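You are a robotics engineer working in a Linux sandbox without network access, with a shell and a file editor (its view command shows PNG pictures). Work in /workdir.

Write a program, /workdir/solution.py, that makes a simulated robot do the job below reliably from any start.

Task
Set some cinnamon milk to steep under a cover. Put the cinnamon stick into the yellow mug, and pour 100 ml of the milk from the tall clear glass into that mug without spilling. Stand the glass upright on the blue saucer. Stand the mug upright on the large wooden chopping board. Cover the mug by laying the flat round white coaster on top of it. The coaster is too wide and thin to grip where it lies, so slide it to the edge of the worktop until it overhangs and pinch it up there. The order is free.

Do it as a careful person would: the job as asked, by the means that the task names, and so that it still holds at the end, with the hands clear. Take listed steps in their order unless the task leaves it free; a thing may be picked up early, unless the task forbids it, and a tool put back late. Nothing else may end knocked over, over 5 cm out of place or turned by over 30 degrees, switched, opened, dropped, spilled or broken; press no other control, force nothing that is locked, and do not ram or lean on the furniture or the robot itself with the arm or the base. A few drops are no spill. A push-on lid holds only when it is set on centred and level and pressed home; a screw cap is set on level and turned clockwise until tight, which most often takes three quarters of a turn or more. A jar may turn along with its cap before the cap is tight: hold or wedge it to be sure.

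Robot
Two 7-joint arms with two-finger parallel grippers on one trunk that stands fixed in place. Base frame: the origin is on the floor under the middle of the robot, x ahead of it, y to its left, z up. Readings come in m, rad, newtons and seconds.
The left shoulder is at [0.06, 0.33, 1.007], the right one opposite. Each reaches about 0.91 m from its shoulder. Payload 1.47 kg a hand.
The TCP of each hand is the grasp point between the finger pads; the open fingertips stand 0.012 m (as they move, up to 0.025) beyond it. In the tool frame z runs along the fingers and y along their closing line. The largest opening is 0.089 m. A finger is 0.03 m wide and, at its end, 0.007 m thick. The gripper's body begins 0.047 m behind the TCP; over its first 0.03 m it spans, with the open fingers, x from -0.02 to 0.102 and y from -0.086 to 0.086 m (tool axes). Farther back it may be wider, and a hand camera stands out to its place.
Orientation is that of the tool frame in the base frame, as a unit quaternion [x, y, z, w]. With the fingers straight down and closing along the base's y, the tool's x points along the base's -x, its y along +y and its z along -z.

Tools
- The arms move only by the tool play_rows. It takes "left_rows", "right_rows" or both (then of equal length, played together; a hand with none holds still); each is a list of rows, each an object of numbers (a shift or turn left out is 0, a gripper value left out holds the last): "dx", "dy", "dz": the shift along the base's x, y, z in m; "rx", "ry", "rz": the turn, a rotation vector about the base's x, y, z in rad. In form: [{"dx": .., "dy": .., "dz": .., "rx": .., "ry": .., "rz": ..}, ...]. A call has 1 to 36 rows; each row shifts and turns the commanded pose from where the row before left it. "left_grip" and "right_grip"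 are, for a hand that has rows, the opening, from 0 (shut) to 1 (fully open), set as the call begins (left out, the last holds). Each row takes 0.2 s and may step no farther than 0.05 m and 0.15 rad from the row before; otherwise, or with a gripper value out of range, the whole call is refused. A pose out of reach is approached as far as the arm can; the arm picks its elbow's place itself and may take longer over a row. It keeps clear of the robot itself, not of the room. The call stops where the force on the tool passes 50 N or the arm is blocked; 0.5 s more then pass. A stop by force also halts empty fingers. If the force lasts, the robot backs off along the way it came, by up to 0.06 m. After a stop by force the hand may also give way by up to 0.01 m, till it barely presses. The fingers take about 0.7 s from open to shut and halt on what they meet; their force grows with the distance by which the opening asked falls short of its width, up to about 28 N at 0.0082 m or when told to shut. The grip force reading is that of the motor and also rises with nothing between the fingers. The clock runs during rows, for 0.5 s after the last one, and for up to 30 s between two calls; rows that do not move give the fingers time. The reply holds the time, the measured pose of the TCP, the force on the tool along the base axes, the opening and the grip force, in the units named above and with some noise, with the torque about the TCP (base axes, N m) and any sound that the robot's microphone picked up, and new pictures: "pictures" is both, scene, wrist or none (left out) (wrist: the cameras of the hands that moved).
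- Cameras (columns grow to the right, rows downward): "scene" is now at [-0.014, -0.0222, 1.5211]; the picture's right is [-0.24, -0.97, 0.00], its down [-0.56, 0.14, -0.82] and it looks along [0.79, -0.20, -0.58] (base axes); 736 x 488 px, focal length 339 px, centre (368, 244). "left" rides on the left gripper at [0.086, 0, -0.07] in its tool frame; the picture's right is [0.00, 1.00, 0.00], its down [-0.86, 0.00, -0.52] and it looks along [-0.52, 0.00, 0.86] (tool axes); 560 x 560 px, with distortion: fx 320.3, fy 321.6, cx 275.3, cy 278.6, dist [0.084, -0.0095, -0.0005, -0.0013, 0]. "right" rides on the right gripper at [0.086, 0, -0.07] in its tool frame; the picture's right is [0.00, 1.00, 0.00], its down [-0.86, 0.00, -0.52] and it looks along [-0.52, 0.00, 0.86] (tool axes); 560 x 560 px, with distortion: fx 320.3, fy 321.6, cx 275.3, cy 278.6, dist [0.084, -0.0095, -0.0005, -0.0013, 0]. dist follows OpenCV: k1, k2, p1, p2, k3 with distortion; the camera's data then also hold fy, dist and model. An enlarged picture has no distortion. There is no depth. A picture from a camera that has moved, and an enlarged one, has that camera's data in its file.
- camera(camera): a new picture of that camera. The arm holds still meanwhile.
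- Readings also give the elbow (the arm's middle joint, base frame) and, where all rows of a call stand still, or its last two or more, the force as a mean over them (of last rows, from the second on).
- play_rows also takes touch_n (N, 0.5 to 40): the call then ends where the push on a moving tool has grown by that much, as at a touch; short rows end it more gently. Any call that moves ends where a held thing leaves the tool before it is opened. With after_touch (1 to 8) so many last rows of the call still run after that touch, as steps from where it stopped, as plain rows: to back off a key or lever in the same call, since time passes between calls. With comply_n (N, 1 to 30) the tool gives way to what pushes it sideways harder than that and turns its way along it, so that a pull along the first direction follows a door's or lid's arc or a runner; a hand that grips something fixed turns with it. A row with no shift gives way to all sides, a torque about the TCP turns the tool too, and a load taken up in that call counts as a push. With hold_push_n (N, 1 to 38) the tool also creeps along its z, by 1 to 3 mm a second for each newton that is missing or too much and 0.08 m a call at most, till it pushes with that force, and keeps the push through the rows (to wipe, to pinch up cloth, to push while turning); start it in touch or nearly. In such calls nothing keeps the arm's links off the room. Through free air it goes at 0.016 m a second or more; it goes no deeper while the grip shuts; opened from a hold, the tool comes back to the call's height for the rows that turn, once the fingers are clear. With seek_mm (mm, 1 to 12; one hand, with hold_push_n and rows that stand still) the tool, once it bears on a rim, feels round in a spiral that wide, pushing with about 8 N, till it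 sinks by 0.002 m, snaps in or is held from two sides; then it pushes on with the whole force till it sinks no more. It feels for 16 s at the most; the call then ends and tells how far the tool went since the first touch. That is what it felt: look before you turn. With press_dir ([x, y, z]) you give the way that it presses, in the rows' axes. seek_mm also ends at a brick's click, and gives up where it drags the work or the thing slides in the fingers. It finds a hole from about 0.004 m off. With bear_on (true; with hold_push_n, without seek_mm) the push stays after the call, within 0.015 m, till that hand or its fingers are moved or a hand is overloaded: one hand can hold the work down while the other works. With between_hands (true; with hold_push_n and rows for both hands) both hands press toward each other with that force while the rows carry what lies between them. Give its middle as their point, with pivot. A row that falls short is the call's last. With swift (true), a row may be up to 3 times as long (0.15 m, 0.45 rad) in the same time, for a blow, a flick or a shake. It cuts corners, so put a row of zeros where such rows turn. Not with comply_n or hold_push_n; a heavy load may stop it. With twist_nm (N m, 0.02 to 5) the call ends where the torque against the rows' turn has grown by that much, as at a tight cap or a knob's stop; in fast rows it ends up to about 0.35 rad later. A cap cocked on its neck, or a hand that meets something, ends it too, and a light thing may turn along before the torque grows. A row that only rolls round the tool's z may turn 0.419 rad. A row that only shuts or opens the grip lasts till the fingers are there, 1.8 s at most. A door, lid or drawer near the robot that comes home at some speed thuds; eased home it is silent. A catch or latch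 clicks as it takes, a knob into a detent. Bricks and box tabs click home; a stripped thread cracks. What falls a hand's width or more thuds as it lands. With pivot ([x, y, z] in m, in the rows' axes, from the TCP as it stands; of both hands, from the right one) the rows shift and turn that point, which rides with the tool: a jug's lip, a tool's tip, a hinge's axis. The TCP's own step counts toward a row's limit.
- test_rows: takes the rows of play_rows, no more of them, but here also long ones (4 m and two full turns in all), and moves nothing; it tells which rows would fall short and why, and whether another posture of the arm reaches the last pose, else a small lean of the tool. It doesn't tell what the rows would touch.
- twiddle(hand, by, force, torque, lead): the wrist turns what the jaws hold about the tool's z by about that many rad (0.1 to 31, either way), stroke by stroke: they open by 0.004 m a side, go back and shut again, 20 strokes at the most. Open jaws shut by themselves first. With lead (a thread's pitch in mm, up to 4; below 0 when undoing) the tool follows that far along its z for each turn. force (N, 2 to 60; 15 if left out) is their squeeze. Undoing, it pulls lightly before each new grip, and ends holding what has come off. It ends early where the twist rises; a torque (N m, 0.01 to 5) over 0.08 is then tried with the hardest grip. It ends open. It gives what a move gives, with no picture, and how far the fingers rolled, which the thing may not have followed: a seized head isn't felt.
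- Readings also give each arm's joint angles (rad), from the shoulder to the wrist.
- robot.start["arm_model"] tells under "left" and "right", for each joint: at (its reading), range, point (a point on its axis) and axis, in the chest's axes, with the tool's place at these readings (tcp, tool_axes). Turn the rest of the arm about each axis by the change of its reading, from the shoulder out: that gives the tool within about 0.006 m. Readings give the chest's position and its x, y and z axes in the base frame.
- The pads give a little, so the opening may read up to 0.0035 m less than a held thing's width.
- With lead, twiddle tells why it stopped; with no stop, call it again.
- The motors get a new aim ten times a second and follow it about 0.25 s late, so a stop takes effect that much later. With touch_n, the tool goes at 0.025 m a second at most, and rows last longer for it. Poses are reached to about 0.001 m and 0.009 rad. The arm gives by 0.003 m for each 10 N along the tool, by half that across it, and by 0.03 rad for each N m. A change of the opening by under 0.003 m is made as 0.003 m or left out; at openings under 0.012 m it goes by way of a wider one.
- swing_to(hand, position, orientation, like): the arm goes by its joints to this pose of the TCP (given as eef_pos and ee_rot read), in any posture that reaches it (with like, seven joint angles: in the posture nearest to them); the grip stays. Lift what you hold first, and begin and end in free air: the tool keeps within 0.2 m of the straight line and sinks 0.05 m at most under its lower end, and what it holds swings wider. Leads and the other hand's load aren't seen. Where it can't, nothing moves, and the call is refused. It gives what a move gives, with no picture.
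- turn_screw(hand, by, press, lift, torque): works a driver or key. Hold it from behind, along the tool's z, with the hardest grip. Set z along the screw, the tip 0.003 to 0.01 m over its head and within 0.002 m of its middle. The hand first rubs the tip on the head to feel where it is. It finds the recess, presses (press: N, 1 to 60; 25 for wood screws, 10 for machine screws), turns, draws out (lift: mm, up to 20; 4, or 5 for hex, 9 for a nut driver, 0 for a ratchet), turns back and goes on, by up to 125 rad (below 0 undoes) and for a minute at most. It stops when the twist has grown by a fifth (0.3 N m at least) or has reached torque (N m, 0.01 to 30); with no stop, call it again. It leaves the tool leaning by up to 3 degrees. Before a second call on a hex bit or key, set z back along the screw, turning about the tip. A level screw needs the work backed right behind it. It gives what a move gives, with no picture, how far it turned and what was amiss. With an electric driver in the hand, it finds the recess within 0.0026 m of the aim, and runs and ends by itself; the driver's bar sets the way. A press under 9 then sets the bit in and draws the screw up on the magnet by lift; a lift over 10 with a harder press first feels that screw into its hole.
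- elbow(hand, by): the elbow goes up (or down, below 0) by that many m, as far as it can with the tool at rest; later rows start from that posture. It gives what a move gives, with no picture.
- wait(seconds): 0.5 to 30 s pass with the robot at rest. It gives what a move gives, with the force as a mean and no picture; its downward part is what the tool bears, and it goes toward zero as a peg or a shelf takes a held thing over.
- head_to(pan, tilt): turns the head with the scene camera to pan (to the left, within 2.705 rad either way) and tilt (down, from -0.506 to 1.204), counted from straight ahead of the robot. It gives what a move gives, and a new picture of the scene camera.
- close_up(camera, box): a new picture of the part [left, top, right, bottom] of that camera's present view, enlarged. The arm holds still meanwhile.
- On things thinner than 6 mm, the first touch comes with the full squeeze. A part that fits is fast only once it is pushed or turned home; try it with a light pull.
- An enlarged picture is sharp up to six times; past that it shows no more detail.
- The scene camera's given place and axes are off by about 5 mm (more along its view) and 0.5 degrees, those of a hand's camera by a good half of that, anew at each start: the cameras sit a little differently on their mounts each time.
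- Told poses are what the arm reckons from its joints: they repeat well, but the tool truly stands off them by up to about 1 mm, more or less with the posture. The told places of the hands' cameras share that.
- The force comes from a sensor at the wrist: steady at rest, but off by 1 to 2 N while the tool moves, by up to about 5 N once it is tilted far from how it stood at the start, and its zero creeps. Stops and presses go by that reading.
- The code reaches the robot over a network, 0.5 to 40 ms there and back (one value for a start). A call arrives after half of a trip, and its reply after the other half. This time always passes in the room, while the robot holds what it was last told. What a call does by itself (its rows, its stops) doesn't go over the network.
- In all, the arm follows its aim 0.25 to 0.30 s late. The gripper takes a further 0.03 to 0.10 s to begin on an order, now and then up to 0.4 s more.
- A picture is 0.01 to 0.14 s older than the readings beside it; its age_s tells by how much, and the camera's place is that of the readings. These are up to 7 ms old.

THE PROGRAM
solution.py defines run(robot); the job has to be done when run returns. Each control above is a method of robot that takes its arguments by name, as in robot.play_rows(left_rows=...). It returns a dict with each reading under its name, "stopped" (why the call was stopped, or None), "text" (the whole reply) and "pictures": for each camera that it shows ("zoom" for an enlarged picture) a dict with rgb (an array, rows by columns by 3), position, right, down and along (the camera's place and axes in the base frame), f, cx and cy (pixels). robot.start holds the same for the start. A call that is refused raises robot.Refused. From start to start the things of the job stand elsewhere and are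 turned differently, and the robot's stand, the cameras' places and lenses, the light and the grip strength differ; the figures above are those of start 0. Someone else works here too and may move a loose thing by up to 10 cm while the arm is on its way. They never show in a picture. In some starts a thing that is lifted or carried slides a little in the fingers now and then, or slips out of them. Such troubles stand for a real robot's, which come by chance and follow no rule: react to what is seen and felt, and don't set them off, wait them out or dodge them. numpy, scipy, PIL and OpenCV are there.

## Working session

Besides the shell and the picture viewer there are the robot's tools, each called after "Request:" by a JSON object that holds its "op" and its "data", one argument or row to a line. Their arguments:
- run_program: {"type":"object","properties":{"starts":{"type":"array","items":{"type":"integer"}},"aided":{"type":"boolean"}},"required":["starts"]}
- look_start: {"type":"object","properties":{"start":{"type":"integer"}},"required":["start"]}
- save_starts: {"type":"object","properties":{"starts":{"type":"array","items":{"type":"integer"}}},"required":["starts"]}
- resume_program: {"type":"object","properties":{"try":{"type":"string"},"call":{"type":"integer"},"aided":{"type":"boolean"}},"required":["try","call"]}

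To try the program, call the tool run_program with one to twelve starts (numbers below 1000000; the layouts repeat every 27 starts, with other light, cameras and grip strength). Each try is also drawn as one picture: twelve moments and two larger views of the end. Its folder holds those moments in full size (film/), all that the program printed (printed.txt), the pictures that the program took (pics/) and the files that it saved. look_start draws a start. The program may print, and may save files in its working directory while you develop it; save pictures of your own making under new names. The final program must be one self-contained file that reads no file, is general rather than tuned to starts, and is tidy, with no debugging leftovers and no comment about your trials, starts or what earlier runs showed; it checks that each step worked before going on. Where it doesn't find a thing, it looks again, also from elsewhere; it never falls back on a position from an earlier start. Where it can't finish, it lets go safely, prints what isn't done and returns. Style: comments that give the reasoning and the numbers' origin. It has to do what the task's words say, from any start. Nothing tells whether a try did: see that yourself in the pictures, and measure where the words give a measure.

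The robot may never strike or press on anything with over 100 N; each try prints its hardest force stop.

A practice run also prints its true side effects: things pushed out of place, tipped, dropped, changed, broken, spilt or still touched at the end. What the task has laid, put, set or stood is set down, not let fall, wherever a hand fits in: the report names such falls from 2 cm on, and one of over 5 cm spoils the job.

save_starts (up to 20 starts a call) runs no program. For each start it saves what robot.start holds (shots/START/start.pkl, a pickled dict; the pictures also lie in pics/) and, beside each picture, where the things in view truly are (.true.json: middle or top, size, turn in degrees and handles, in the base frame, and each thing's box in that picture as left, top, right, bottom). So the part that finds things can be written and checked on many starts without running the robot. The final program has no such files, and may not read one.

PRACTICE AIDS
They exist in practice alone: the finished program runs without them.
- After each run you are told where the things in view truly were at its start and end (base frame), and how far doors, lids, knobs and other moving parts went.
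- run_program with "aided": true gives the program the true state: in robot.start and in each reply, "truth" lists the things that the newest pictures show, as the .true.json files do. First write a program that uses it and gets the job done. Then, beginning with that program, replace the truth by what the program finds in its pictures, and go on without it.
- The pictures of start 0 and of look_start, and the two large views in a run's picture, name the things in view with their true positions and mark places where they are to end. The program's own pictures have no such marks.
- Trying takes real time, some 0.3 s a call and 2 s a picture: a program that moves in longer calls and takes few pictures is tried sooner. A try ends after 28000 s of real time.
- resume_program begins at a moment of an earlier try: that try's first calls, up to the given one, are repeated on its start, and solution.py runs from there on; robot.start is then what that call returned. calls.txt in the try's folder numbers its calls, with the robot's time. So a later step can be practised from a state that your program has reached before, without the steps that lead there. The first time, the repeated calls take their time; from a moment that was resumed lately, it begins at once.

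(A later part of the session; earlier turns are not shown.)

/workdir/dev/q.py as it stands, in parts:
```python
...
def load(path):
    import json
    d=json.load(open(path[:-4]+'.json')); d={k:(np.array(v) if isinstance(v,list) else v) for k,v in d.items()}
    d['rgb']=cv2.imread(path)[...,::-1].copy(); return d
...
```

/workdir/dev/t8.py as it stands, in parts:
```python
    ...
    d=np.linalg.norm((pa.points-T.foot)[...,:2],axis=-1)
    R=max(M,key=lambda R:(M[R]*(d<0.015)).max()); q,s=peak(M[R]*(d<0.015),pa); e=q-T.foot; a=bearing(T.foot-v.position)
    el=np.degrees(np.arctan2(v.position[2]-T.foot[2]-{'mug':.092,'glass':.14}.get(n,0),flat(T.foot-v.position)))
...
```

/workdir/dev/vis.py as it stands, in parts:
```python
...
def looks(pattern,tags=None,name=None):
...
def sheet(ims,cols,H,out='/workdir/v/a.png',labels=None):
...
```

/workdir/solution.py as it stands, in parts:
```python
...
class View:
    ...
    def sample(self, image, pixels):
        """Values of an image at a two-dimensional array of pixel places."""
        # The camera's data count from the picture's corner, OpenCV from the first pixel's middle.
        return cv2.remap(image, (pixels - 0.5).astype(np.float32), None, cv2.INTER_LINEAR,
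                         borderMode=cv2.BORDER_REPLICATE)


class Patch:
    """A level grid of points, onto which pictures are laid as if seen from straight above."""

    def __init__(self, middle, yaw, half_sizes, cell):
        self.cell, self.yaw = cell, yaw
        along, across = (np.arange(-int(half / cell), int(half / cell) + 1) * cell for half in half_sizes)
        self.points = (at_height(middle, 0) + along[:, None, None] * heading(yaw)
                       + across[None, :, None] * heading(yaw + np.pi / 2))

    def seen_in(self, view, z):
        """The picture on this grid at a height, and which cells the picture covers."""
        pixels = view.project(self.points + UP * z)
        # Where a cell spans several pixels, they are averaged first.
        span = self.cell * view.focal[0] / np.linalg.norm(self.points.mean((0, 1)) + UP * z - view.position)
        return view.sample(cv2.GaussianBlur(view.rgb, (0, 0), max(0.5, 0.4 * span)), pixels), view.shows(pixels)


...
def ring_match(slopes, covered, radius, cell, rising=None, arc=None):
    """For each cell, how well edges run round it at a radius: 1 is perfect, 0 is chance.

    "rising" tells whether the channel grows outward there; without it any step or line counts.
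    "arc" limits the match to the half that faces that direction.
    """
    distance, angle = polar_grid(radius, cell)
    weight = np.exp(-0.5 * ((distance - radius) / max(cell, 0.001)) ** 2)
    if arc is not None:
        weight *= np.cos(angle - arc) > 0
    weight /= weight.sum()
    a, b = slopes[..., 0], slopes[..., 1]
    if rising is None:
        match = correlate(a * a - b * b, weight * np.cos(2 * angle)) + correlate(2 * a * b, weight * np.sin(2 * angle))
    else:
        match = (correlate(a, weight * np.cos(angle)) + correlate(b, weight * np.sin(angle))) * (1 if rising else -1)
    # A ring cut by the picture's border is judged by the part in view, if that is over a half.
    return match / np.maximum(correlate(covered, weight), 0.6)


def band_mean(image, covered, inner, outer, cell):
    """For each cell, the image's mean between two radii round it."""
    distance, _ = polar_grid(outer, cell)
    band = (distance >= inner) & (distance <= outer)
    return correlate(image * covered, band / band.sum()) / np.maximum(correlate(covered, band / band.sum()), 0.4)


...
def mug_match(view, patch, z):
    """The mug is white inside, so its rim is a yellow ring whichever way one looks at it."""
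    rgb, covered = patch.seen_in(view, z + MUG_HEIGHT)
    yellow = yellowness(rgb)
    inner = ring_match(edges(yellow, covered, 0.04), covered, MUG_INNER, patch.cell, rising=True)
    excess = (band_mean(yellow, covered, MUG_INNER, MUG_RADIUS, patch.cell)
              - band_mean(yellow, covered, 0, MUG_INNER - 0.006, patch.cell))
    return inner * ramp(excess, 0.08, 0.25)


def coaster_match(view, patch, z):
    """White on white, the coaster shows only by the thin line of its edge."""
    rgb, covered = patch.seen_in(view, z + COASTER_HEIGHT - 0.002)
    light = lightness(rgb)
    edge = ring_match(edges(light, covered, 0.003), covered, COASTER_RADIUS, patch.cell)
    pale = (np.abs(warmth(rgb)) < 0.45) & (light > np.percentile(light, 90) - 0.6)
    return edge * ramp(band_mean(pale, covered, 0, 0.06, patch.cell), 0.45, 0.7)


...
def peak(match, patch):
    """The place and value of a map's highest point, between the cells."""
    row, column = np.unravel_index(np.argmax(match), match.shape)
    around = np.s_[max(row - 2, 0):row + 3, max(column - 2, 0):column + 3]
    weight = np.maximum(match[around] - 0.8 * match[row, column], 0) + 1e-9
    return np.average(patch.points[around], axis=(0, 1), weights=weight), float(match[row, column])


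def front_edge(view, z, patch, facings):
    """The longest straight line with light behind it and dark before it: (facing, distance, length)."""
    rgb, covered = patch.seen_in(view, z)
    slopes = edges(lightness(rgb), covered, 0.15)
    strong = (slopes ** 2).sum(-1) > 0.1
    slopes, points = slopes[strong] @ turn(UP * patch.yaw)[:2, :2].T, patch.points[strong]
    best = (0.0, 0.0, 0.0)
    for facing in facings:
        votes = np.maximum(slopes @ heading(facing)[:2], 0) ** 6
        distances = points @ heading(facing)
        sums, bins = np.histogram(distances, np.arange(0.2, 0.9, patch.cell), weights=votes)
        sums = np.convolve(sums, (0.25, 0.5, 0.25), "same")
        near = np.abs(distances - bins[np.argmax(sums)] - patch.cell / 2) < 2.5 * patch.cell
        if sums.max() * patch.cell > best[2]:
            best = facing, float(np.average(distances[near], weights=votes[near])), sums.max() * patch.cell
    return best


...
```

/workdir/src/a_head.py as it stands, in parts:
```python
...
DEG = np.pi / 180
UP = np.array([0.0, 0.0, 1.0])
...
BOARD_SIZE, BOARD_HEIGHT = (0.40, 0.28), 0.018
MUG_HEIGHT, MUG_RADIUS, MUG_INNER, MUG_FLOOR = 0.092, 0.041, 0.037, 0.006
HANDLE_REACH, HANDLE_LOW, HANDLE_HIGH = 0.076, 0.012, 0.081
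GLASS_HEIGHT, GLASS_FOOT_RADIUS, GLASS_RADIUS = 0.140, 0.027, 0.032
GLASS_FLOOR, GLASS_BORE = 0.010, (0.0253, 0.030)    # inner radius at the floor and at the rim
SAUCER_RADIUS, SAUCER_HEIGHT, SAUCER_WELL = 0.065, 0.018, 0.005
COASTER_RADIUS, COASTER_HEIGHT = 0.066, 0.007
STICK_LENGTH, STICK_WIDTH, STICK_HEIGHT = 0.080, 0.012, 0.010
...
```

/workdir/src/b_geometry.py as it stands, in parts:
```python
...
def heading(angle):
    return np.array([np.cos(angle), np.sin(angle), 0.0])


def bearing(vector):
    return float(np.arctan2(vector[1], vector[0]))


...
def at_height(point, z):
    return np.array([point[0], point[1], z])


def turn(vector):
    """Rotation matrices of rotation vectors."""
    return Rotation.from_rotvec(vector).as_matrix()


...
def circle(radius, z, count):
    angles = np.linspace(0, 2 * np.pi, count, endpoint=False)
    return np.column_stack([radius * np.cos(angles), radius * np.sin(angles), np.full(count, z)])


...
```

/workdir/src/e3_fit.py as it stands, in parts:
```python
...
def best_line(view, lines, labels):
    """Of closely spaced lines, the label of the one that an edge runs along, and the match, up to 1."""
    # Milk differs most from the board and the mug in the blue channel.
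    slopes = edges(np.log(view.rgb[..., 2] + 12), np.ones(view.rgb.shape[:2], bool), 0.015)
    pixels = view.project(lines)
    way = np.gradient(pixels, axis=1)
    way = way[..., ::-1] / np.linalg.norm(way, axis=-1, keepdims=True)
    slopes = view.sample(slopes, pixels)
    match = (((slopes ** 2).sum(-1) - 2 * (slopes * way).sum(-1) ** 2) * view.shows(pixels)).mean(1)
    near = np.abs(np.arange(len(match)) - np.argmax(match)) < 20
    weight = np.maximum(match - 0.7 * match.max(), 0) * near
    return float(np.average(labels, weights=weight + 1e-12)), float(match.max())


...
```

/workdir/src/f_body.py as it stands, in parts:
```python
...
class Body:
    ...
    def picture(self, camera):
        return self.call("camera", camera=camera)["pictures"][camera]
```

```bash
cd /workdir && export OMP_NUM_THREADS=1 && cat > src/e1_view.py <<'E'
# ---------------------------------------------------------------------------------------------
# Pictures
# ---------------------------------------------------------------------------------------------

class View:
    """A picture with its camera's place and lens; the shift corrects the place, in camera axes."""

    def __init__(self, picture, shift=(0.0, 0.0, 0.0)):
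        self.rgb = picture["rgb"].astype(np.float32)
        self.axes = np.array([picture["right"], picture["down"], picture["along"]], float)
        self.position = np.array(picture["position"], float) + shift @ self.axes
        self.focal = np.array([picture["f"], picture.get("fy", picture["f"])], float)
        self.centre = np.array([picture["cx"], picture["cy"]], float)
        self.distortion = picture.get("dist", (0.0,) * 5)
        self.clear = np.pad(np.ones(np.subtract(self.rgb.shape[:2], 6), np.float32), 3)

    def project(self, points):
        """Pixel places of points; those beside or behind the camera land outside the picture."""
        local = (points - self.position) @ self.axes.T
        x, y = np.moveaxis(np.clip(local[..., :2] / np.maximum(local[..., 2:], 1e-6), -1.7, 1.7), -1, 0)
        k1, k2, p1, p2, k3 = self.distortion
        r = x * x + y * y
        gain = 1 + r * (k1 + r * (k2 + r * k3))
        return self.centre + self.focal * np.stack([x * gain + 2 * p1 * x * y + p2 * (r + 2 * x * x),
                                                    y * gain + 2 * p2 * x * y + p1 * (r + 2 * y * y)], -1)

    def sample(self, image, pixels):
        """Values of an image at a one- or two-dimensional array of pixel places."""
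        # The camera's data count from the picture's corner, OpenCV from the first pixel's middle.
        places = (pixels - 0.5).astype(np.float32).reshape(-1, pixels.shape[-2], 2)
        values = cv2.remap(image, places, None, cv2.INTER_LINEAR, borderMode=cv2.BORDER_REPLICATE)
        return values.reshape(pixels.shape[:-1] + image.shape[2:])

    def shows(self, pixels):
        return self.sample(self.clear, pixels) > 0.5

    def silhouette(self, points):
        """The pixels that a convex body with these points would cover."""
        hull = cv2.convexHull(np.round(self.project(points)).astype(np.int32))
        return cv2.fillConvexPoly(np.zeros_like(self.clear), hull, 1.0)

    def hide(self, points):
        self.clear *= 1 - self.silhouette(points)


class Patch:
    """A level grid of points, onto which pictures are laid as if seen from straight above."""

    def __init__(self, middle, yaw, half_sizes, cell):
        self.middle, self.yaw, self.cell = at_height(middle, 0.0), yaw, cell
        along, across = (np.arange(-int(half / cell), int(half / cell) + 1) * cell for half in half_sizes)
        self.points = (self.middle + along[:, None, None] * heading(yaw)
                       + across[None, :, None] * heading(yaw + np.pi / 2))

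    def seen_in(self, view, z):
        """The picture on this grid at a height, and which cells the picture covers."""
        pixels = view.project(self.points + UP * z)
        # Where a cell spans several pixels, they are averaged first.
        span = self.cell * view.focal[0] / np.linalg.norm(self.middle + UP * z - view.position)
        return view.sample(blurred(view.rgb, max(0.5, 0.4 * span)), pixels), view.shows(pixels)


def blurred(image, sigma):
    return cv2.GaussianBlur(image, (0, 0), sigma)


def ramp(values, low, high):
    return np.clip((values - low) / (high - low), 0, 1)


# Colours are compared as logarithms of ratios, which the light's strength does not change.
# The 12 added to each keeps the grain of dark parts from counting as colour.

def lightness(rgb):
    return np.log(rgb.mean(-1) + 12)


def yellowness(rgb):
    """Up to 0.1 for the worktop, about 0.2 for the board, and 0.3 to 1.5 for the mug."""
    return np.maximum(np.log((np.minimum(rgb[..., 0], rgb[..., 1]) + 12) / (rgb[..., 2] + 12)), 0)


def warmth(rgb):
    """Up to 0.18 for the worktop, 0.15 more for the board, about 1 for the stick, -1 for the saucer."""
    return np.log((rgb[..., 0] + 12) / (rgb[..., 2] + 12))


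def is_light(rgb):
    """Half as bright as the worktop or more; the worktop is the brightest tenth of any picture."""
    grey = rgb.mean(-1)
    return grey > 0.5 * max(np.percentile(grey, 90), 150)


def is_brown(rgb):
    """Red over green over blue, unlike the mug (red equals green) and crimson (blue over green)."""
    return (np.log((rgb[..., 0] + 12) / (rgb[..., 1] + 12)) > 0.25) & (yellowness(rgb) > 0.2)


def edges(channel, covered, faintest):
    """Slopes down and across an image, scaled so that any edge well above the grain has length one."""
    slopes = np.stack(np.gradient(blurred(channel, 0.8)), -1) * covered[..., None]
    squares = (slopes ** 2).sum(-1)
    grain = max(faintest, 2 * np.sqrt(np.median(squares[covered]))) if covered.any() else faintest
    return (slopes / np.sqrt(squares + grain ** 2)[..., None]).astype(np.float32)


E
cat > src/e2_find.py <<'E'
# ---------------------------------------------------------------------------------------------
# Finding things that stand or lie on the worktop
# ---------------------------------------------------------------------------------------------

def correlate(image, kernel):
    return cv2.filter2D(image.astype(np.float32), -1, kernel.astype(np.float32),
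                        borderType=cv2.BORDER_CONSTANT)


def polar_grid(radius, cell):
    steps = np.arange(-int(radius / cell) - 4, int(radius / cell) + 5) * cell
    return np.hypot(steps[:, None], steps), np.arctan2(steps, steps[:, None])


def ring_match(slopes, covered, radius, cell, rising=False, arc=None):
    """For each cell, how well edges run round it at a radius: 1 is perfect, 0 is chance.

    With "rising" the channel has to grow outward there; otherwise any step or line counts.
    "arc" limits the match to the half that faces that direction.
    """
    distance, angle = polar_grid(radius, cell)
    weight = np.exp(-0.5 * ((distance - radius) / max(cell, 0.001)) ** 2)
    if arc is not None:
        weight *= np.cos(angle - arc) > 0
    weight /= weight.sum()
    a, b = slopes[..., 0], slopes[..., 1]
    if not rising:
        a, b, angle = a * a - b * b, 2 * a * b, 2 * angle
    match = correlate(a, weight * np.cos(angle)) + correlate(b, weight * np.sin(angle))
    # A ring that is partly out of view is judged by the rest, if that is most of it.
    return match / np.maximum(correlate(covered, weight), 0.6)


def band_mean(image, covered, inner, outer, cell):
    """For each cell, the image's mean between two radii round it."""
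    distance, _ = polar_grid(outer, cell)
    band = (distance >= inner) & (distance <= outer)
    band = band / band.sum()
    return correlate(image * covered, band) / np.maximum(correlate(covered, band), 0.4)


def saucer_match(view, patch, z):
    rgb, covered = patch.seen_in(view, z + SAUCER_HEIGHT - 0.001)
    rim = ring_match(edges(warmth(rgb), covered, 0.06), covered, SAUCER_RADIUS, patch.cell, rising=True)
    return rim * ramp(band_mean(warmth(rgb) < -0.35, covered, 0.04, 0.06, patch.cell), 0.15, 0.4)


def saucer_glimpse(view, patch, z):
    """For when the hand hides its rim: the disc that takes in all that is blue and nothing white."""
    rgb, covered = patch.seen_in(view, z + SAUCER_HEIGHT - 0.004)
    blue = covered & (warmth(rgb) < -0.3)
    white = covered & is_light(rgb) & (warmth(rgb) > -0.1)
    disc = polar_grid(SAUCER_RADIUS, patch.cell)[0] < SAUCER_RADIUS
    return correlate(1.0 * blue - white, disc) / max(blue.sum(), 0.1 * disc.sum())


def mug_match(view, patch, z):
    """The mug is white inside, so its rim is a yellow ring whichever way one looks at it."""
    rgb, covered = patch.seen_in(view, z + MUG_HEIGHT)
    yellow, cell = yellowness(rgb), patch.cell
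    inner = ring_match(edges(yellow, covered, 0.03), covered, MUG_INNER, cell, rising=True)
    excess = (band_mean(yellow, covered, MUG_INNER, MUG_INNER + 0.004, cell)
              - band_mean(yellow, covered, 0, MUG_INNER - 0.005, cell))
    return inner * ramp(excess, 0.04, 0.16)


def coaster_match(view, patch, z):
    """White on white, the coaster shows only by the thin line of its edge."""
    rgb, covered = patch.seen_in(view, z + COASTER_HEIGHT - 0.001)
    edge = ring_match(edges(lightness(rgb), covered, 0.003), covered, COASTER_RADIUS, patch.cell)
    pale = (np.abs(warmth(rgb)) < 0.3) & is_light(rgb)
    return edge * ramp(band_mean(pale, covered, 0, 0.06, patch.cell), 0.45, 0.7)


def glass_match(view, patch, z):
    """The clear glass shows by the colourless ring of its rim and by the near half of its foot."""
    rgb, covered = patch.seen_in(view, z + GLASS_HEIGHT)
    rim = ring_match(edges(lightness(rgb), covered, 0.004), covered, GLASS_BORE[1], patch.cell)
    rim *= ramp(band_mean(yellowness(rgb) > 0.4, covered, 0.027, 0.036, patch.cell), 0.6, 0.3)
    rgb, covered = patch.seen_in(view, z + 0.001)
    foot = ring_match(edges(lightness(rgb), covered, 0.004), covered, GLASS_BORE[0], patch.cell,
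                      arc=bearing(view.position - patch.middle) - patch.yaw)
    return 0.7 * rim + 0.3 * foot


def peak(match, patch):
    """The place and value of a map's highest point, between the cells."""
    row, column = np.unravel_index(np.argmax(match), match.shape)
    around = np.s_[max(row - 2, 0):row + 3, max(column - 2, 0):column + 3]
    weight = np.maximum(match[around] - 0.8 * match[row, column], 0) + 1e-9
    return np.average(patch.points[around], axis=(0, 1), weights=weight), float(match[row, column])


# Each finder returns the best candidate as (place, yaw, score). "handicap" is taken off the score
# in each cell: much where the thing cannot be, a little away from where it was last seen.

def find_round(match, view, patch, z, handicap, _):
    place, score = peak(match(view, patch, z) - handicap, patch)
    return place, 0.0, score


def find_mug(view, patch, z, handicap, known_yaw):
    """The handle is where its line shows yellow outside the body, or else hidden by the body."""
    place, score = peak(mug_match(view, patch, z) - handicap, patch)
    foot, yaws = at_height(place, z), np.arange(-180, 180, 2) * DEG
    yellow = blurred(np.minimum(view.rgb[..., 0], view.rgb[..., 1]) - view.rgb[..., 2], 0.7)
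    full = np.median(view.sample(yellow, view.project(foot + circle(MUG_INNER + 0.002, MUG_HEIGHT, 40))))
    body = view.silhouette(foot + np.vstack([circle(MUG_RADIUS + 0.002, MUG_HEIGHT, 20),
                                             circle(MUG_RADIUS - 0.002, 0.0, 20)]))
    pixels = view.project(foot + np.array([[heading(yaw) * reach + UP * height
                                            for reach, height in HANDLE_LINE] for yaw in yaws]))
    votes = (ramp(view.sample(yellow, pixels), 0.55 * full, 0.95 * full + 1) - 0.4) * view.shows(pixels)
    votes = (votes * (1 - view.sample(body, pixels))).sum(1)
    if known_yaw is not None:
        votes += 0.3 * np.exp(5 * (np.cos(yaws - known_yaw) - 1))
    votes = sum(np.roll(votes, step) for step in range(-3, 4))
    return place, float(yaws[np.argmax(votes)]), score


def find_stick(view, patch, z, handicap, _):
    """A brown streak of the right size on light ground."""
    rgb, covered = patch.seen_in(view, z + STICK_HEIGHT * 0.6)
    count, labels, boxes, _ = cv2.connectedComponentsWithStats((is_brown(rgb) & covered).astype(np.uint8))
    light, best = is_light(rgb), (patch.middle, 0.0, 0.0)
    for label in range(1, count):
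        if 0.4 < boxes[label, cv2.CC_STAT_AREA] * patch.cell ** 2 / (STICK_LENGTH * STICK_WIDTH) < 2.2:
            blob = labels == label
            points = patch.points[blob]
            axes = np.linalg.svd(points - points.mean(0), full_matrices=False)[2]
            low, high = (points @ axes.T).min(0), (points @ axes.T).max(0)
            fringe = (cv2.dilate(blob.astype(np.uint8), np.ones((13, 13))) > 0) & ~blob
            score = (ramp(abs(high[0] - low[0] - STICK_LENGTH), 0.018, 0.006) * ramp(high[1] - low[1], 0.03, 0.02)
                     * light[fringe].mean() - handicap[blob].mean())
            if score > best[2]:
                best = (low + high) / 2 @ axes, bearing(axes[0]), float(score)
    return best


def find_board(view, patch, z, handicap, known_yaw):
    """The rectangle that takes in all the light wood and none of the white top, even if part is hidden."""
    rgb, covered = patch.seen_in(view, z + BOARD_HEIGHT * 0.7)
    warm = warmth(rgb)
    light = covered & is_light(rgb) & (warm > -0.15)
    if light.sum() < 50:
        return patch.middle, 0.0, 0.0
    # The least warm of the light cells tell the worktop's tint under this light and camera.
    excess = warm - min(np.percentile(warm[light], 20), 0.18)
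    kinds = (2 * ramp(excess, 0.05, 0.12) - 1) * light * (excess < 0.5)
    distance, angle = polar_grid(np.hypot(*BOARD_SIZE) / 2, patch.cell)
    # Three tenths of the board have to be in view for a full score.
    enough = max(np.maximum(kinds, 0).sum(), 0.3 * np.prod(BOARD_SIZE) / patch.cell ** 2)

    def best_at(yaw):
        spans = distance * np.abs([np.cos(angle + patch.yaw - yaw), np.sin(angle + patch.yaw - yaw)])
        inside = np.prod([ramp(size / 2 - span, -patch.cell / 2, patch.cell / 2)
                          for size, span in zip(BOARD_SIZE, spans)], axis=0)
        place, score = peak(correlate(kinds, inside) / enough - 0.1 * handicap, patch)
        turned = 0.0 if known_yaw is None else abs(np.sin(yaw - known_yaw))
        return place, yaw, score - 0.05 * turned

    best = max(map(best_at, (known_yaw or 0.0) + np.arange(-90, 90, 10) * DEG), key=lambda found: found[2])
    return max(map(best_at, best[1] + np.arange(-6, 7) * DEG), key=lambda found: found[2])


# For each thing: its finder, the cell to work in, its height, and the least score that is believed,
# about halfway between what the thing itself scores and what other things do.
Finder = namedtuple("Finder", "find cell height least")
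FINDERS = {"board": Finder(find_board, 0.005, BOARD_HEIGHT, 0.5),
           "saucer": Finder(partial(find_round, saucer_match), 0.0015, SAUCER_HEIGHT, 0.3),
           "mug": Finder(find_mug, 0.0012, MUG_HEIGHT, 0.4),
           "glass": Finder(partial(find_round, glass_match), 0.0012, GLASS_HEIGHT, 0.5),
           "coaster": Finder(partial(find_round, coaster_match), 0.0012, COASTER_HEIGHT, 0.38),
           "stick": Finder(find_stick, 0.0012, STICK_HEIGHT, 0.5)}


def stick_shows_in(view, mug):
    """Whether a square centimetre of brown is seen through the mug's mouth."""
    patch = Patch(mug, 0.0, (MUG_INNER, MUG_INNER), 0.001)
    rgb, covered = patch.seen_in(view, mug[2] + MUG_HEIGHT)
    within = np.linalg.norm(patch.points - patch.middle, axis=-1) < MUG_INNER - 0.003
    return (is_brown(rgb) & covered & within).sum() * patch.cell ** 2 > 0.0001


def front_edge(view, z, patch, facings):
    """The longest straight line with light behind it and dark before it: (facing, distance, length)."""
    rgb, covered = patch.seen_in(view, z)
    slopes = edges(lightness(rgb), covered, 0.15)
    strong = (slopes ** 2).sum(-1) > 0.1
    slopes, points = slopes[strong] @ turn(UP * patch.yaw)[:2, :2].T, patch.points[strong]
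    best = (0.0, 0.0, 0.0)
    for facing in facings:
        votes = np.maximum(slopes @ heading(facing)[:2], 0) ** 6
        distances = points @ heading(facing)
        sums, bins = np.histogram(distances, np.arange(0.2, 0.9, patch.cell), weights=votes)
        sums = np.convolve(sums, (0.25, 0.5, 0.25), "same")
        near = np.abs(distances - bins[np.argmax(sums)] - patch.cell / 2) < 2.5 * patch.cell
        if sums.max() * patch.cell > best[2]:
            best = facing, float(np.average(distances[near], weights=votes[near])), sums.max() * patch.cell
    return best


E
python - <<'E'
s=open('src/a_head.py').read()
s=s.replace("0.092, 0.041, 0.037, 0.006","0.092, 0.041, 0.0355, 0.006")
s=s.replace("(0.0253, 0.030) ","(0.025, 0.030) ")
s=s.replace("GLASS_HEIGHT, GLASS_FOOT","HANDLE_LINE = ((0.050, 0.074), (0.060, 0.074), (0.068, 0.068), (0.070, 0.056), (0.069, 0.044),\n               (0.065, 0.033), (0.058, 0.025), (0.049, 0.020))     # its middle, as (reach, height)\nGLASS_HEIGHT, GLASS_FOOT")
open('src/a_head.py','w').write(s)
s=open('src/e3_fit.py').read()
s=s.replace("np.ones(view.rgb.shape[:2], bool), 0.015)","view.clear > 0, 0.008)")
open('src/e3_fit.py','w').write(s)
E
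cat > dev/t14.py <<'E'
from vis import *
SH=pickle.load(open('shifts.pkl','rb'))
ims=[];lab=[]
for r in looks('01[67]_*',('below','at')):
    if r['id'] not in ('017_5:39','017_23:51','017_9:16','017_23:17'): continue
    v=View(r['pic'],SH.get((r['run'],r['cam']),np.zeros(3))); T=r['T']['mug']; im=v.rgb.copy()
    P=np.array([T.foot+heading(T.yaw)*a+UP*b for a,b in HANDLE_LINE]); K=3; im=cv2.resize(im,None,fx=K,fy=K)
    for u in v.project(np.vstack([P,T.foot+circle(0.039,0.092,20),T.foot+circle(0.035,0,20)])): cv2.circle(im,(int(u[0]*K),int(u[1]*K)),3,(255,0,0),-1)
    c=(v.project(T.foot+UP*0.045)*K).astype(int); im=np.pad(im,((400,400),(400,400),(0,0)))
    ims.append(im[c[1]:c[1]+800,c[0]:c[0]+800]); lab.append(r['id'])
sheet(ims,4,450,labels=lab)
E
cd dev; python t14.py
```

```text
(no output)
```

View /workdir/v/a.png

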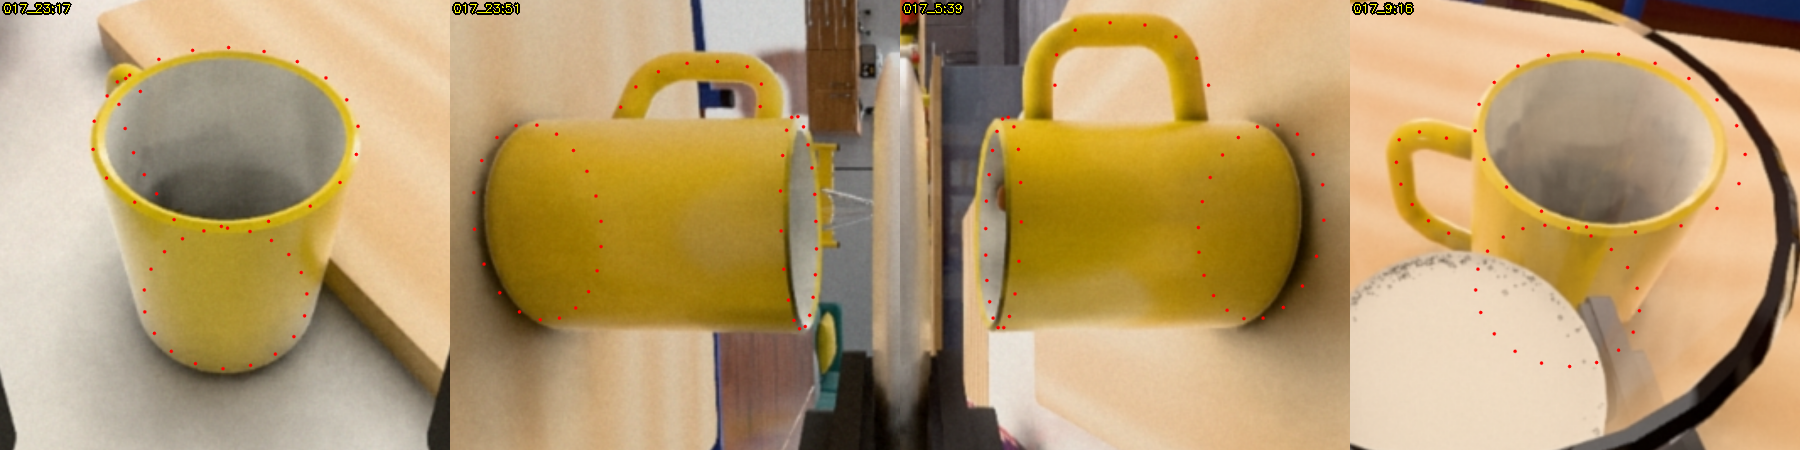

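```bash
cd /workdir; ls; wc -l src/* dev/*.py; cat build.py; cat src/a_head.py src/b_geometry.py
```

```text
build.py
dev
pics
runs
shots
solution.py
src
start0
v
    46 src/a_head.py
   114 src/b_geometry.py
   209 src/c_plan.py
   439 src/d_moves.py
   106 src/e1_view.py
   201 src/e2_find.py
   151 src/e3_fit.py
    97 src/f_body.py
   357 src/g_job.py
    64 dev/aided_eyes.py
    35 dev/exp_spill.py
    26 dev/kin0.py
    19 dev/lay.py
     8 dev/m2.py
    25 dev/meas.py
    11 dev/mont.py
    40 dev/plantest.py
    20 dev/plantest2.py
    72 dev/q.py
  1330 dev/solution_aided_017.py
    19 dev/t1.py
    19 dev/t10.py
    13 dev/t11.py
    15 dev/t12.py
    19 dev/t13.py
    11 dev/t14.py
    18 dev/t2.py
     4 dev/t3.py
    16 dev/t4.py
    10 dev/t5.py
    11 dev/t6.py
    18 dev/t7.py
    27 dev/t8.py
    15 dev/t9.py
    43 dev/vis.py
  3628 total
import sys,re
mode=sys.argv[1]
R=lambda f:open('/workdir/'+f).read()
parts=[R('src/'+f) for f in('a_head.py','b_geometry.py','c_plan.py','d_moves.py')]
if mode=='aided': parts+=[R('dev/aided_eyes.py')]
else: parts+=[R('src/e_vision.py')]
parts+=[R('src/f_body.py'),R('src/g_job.py')]
s=''.join(parts)
if mode=='final':
    s=''.join(l for l in s.splitlines(True) if not re.match(r'\s*trace\(',l))
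else:
    s+='''

np.set_printoptions(precision=4,suppress=True,linewidth=170)
def trace(*a):
    t=" ".join(map(str,[round(float(x),4) if isinstance(x,float) else x for x in a]))
    open("trace.txt","a").write(t+"\\n")
'''
    if mode=='dev': s+=R('dev/logger.py')
    for f in sys.argv[2:]: s+=R(f)
open('/workdir/solution.py','w').write(s)
compile(s,'solution','exec'); print(len(s.splitlines()),'lines')
"""Cinnamon milk, set to steep under a cover.

The mug goes onto the board first, while it is empty. Then the stick goes in, 100 ml of milk are
poured, the glass is stood on the saucer, and the coaster is slid to the edge, pinched and laid on.

The head camera finds the things to about a centimetre, a hand camera again just before each is
used. Moves are chosen by a search over grips and arm postures against a model of the worktop.
Lengths are in m, angles in rad, volumes in ml, and places in the base frame.
"""
from collections import namedtuple
from functools import partial

import cv2
import numpy as np
from scipy.optimize import brentq, least_squares
from scipy.spatial.transform import Rotation

DEG = np.pi / 180
UP = np.array([0.0, 0.0, 1.0])
HANDS = ("left", "right")
DOSE = 100.0

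# The sizes of the kitchen's things, as measured in enlarged pictures.
TOP = 0.91                                      # height of the worktop
BOARD_SIZE, BOARD_HEIGHT = (0.40, 0.28), 0.018
MUG_HEIGHT, MUG_RADIUS, MUG_INNER, MUG_FLOOR = 0.092, 0.041, 0.0355, 0.006
HANDLE_REACH, HANDLE_LOW, HANDLE_HIGH = 0.076, 0.012, 0.081
HANDLE_LINE = ((0.050, 0.074), (0.060, 0.074), (0.068, 0.068), (0.070, 0.056), (0.069, 0.044),
               (0.065, 0.033), (0.058, 0.025), (0.049, 0.020))     # its middle, as (reach, height)
GLASS_HEIGHT, GLASS_FOOT_RADIUS, GLASS_RADIUS = 0.140, 0.027, 0.032
GLASS_FLOOR, GLASS_BORE = 0.010, (0.025, 0.030)    # inner radius at the floor and at the rim
SAUCER_RADIUS, SAUCER_HEIGHT, SAUCER_WELL = 0.065, 0.018, 0.005
COASTER_RADIUS, COASTER_HEIGHT = 0.066, 0.007
STICK_LENGTH, STICK_WIDTH, STICK_HEIGHT = 0.080, 0.012, 0.010

OPEN = 0.089                                    # the jaws' widest opening


class Trouble(Exception):
    """A step did not go as planned; it may be tried again after a fresh look."""


class NoWay(Trouble):
    """Neither arm can begin a step as things stand; nothing has been moved."""


# ---------------------------------------------------------------------------------------------
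# Geometry and kinematics
# ---------------------------------------------------------------------------------------------

def heading(angle):
    return np.array([np.cos(angle), np.sin(angle), 0.0])


def bearing(vector):
    return float(np.arctan2(vector[1], vector[0]))


def flat(vector):
    """Length of the level part of a vector."""
    return float(np.hypot(vector[0], vector[1]))


def at_height(point, z):
    return np.array([point[0], point[1], z])


def turn(vector):
    """Rotation matrices of rotation vectors."""
    return Rotation.from_rotvec(vector).as_matrix()


def turn_between(start, end):
    """Rotation vectors, about the base's axes, that carry one orientation into another."""
    return Rotation.from_matrix(end @ np.swapaxes(start, -1, -2)).as_rotvec()


def tool_frame(azimuth, pitch, roll=0.0):
    """Fingers pointing along an azimuth, pitched down; with no roll the camera is on top."""
    z = heading(azimuth) * np.cos(pitch) - UP * np.sin(pitch)
    y = heading(azimuth - np.pi / 2)
    return turn(z * roll) @ np.column_stack([np.cross(y, z), y, z])


def circle(radius, z, count):
    angles = np.linspace(0, 2 * np.pi, count, endpoint=False)
    return np.column_stack([radius * np.cos(angles), radius * np.sin(angles), np.full(count, z)])


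class Arm:
    """Kinematics of one arm from the robot's own model, for many postures at once."""

    def __init__(self, start, hand):
        model = start["arm_model"][hand]
        chest, chest_axes = np.array(start["chest position"]), np.array(start["chest axes"])
        axes = np.array(model["axis"]) @ chest_axes
        self.axes = axes / np.linalg.norm(axes, axis=1, keepdims=True)
        self.points = np.array(model["point"]) @ chest_axes + chest
        self.tcp = np.array(model["tcp"]) @ chest_axes + chest
        self.frame = (np.array(model["tool_axes"]) @ chest_axes).T
        self.readings = np.array(model["at"])
        self.low, self.high = np.array(model["range"]).T
        self.shoulder = self.points[1]
        self.sense = np.sign(self.axes[0, 2])       # the left arm's first joint turns clockwise
        self.skews = [np.cross(np.eye(3), axis) for axis in self.axes]

    def forward(self, joints):
        """Tool places and frames, joint points and joint axes for postures of shape (n, 7)."""
        angles = (joints - self.readings)[:, :, None, None]
        sines, versines = np.sin(angles), 1 - np.cos(angles)
        rotation = np.broadcast_to(np.eye(3), (len(joints), 3, 3))
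        point = np.broadcast_to(self.points[0], (len(joints), 3))
        links = np.diff(np.vstack([self.points, self.tcp]), axis=0)
        points, axes = [], []
        for j, skew in enumerate(self.skews):
            points.append(point)
            axes.append(rotation @ self.axes[j])
            rotation = rotation @ (np.eye(3) + sines[:, j] * skew + versines[:, j] * (skew @ skew))
            point = point + rotation @ links[j]
        return point, rotation @ self.frame, np.stack(points, 1), np.stack(axes, 1)

    def approach(self, joints, places, frames, rounds, damping=1e-5):
        """Least joint motion toward tool poses, which is how play_rows steers the arm.

        Returns the postures, the error left, and how far each is from a singular posture.
        """
        for remaining in range(rounds, -1, -1):
            place, frame, points, axes = self.forward(joints)
            error = np.hstack([places - place, np.cross(frame, frames, axis=1).sum(2) / 2])
            jacobian = np.concatenate([np.cross(axes, place[:, None] - points), axes], 2)
            gram = np.swapaxes(jacobian, 1, 2) @ jacobian
            if remaining:
                pull = np.linalg.solve(gram + damping * np.eye(6), error[..., None])
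                step = (jacobian @ pull)[..., 0]
                step /= np.maximum(1, np.abs(step).max(1, keepdims=True) / 0.6)
                joints = np.clip(joints + step, self.low, self.high)
        reversed_frame = (frame * frames).sum((1, 2)) < 0
        miss = np.abs(error).max(1) + reversed_frame
        return joints, miss, np.sqrt(np.abs(np.linalg.det(gram)))

    def postures(self, places, frames):
        """Distinct postures for each tool pose, as (index of the pose, joints)."""
        # Seeds: the elbow above the arm's line or to either side of it, times the wrist's bends.
        seeds = np.array([[swivel, 0.3, -1.4 * swivel, 1.7, twist, bend, roll]
                          for swivel in (-0.7, 0.0, 0.7)
                          for twist, bend in ((0, 1.2), (0, -0.9), (2.0, 1.2), (-2.0, 1.2))
                          for roll in (-1.6, 1.6)])
        index = np.repeat(np.arange(len(places)), len(seeds))
        joints = np.tile(seeds, (len(places), 1))
        wrists = (places - 0.25 * frames[:, :, 2] - self.shoulder)[index]
        joints[:, 0] += self.sense * np.arctan2(wrists[:, 1], wrists[:, 0])
        joints, _, _ = self.approach(joints, places[index], frames[index], 14, damping=5e-3)
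        joints, miss, _ = self.approach(joints, places[index], frames[index], 4)
        reached = miss < 1e-3
        index, joints = index[reached], joints[reached]
        _, first = np.unique(np.column_stack([index, np.round(joints / 0.6)]), axis=0,
                             return_index=True)
        return index[first], joints[first]
```

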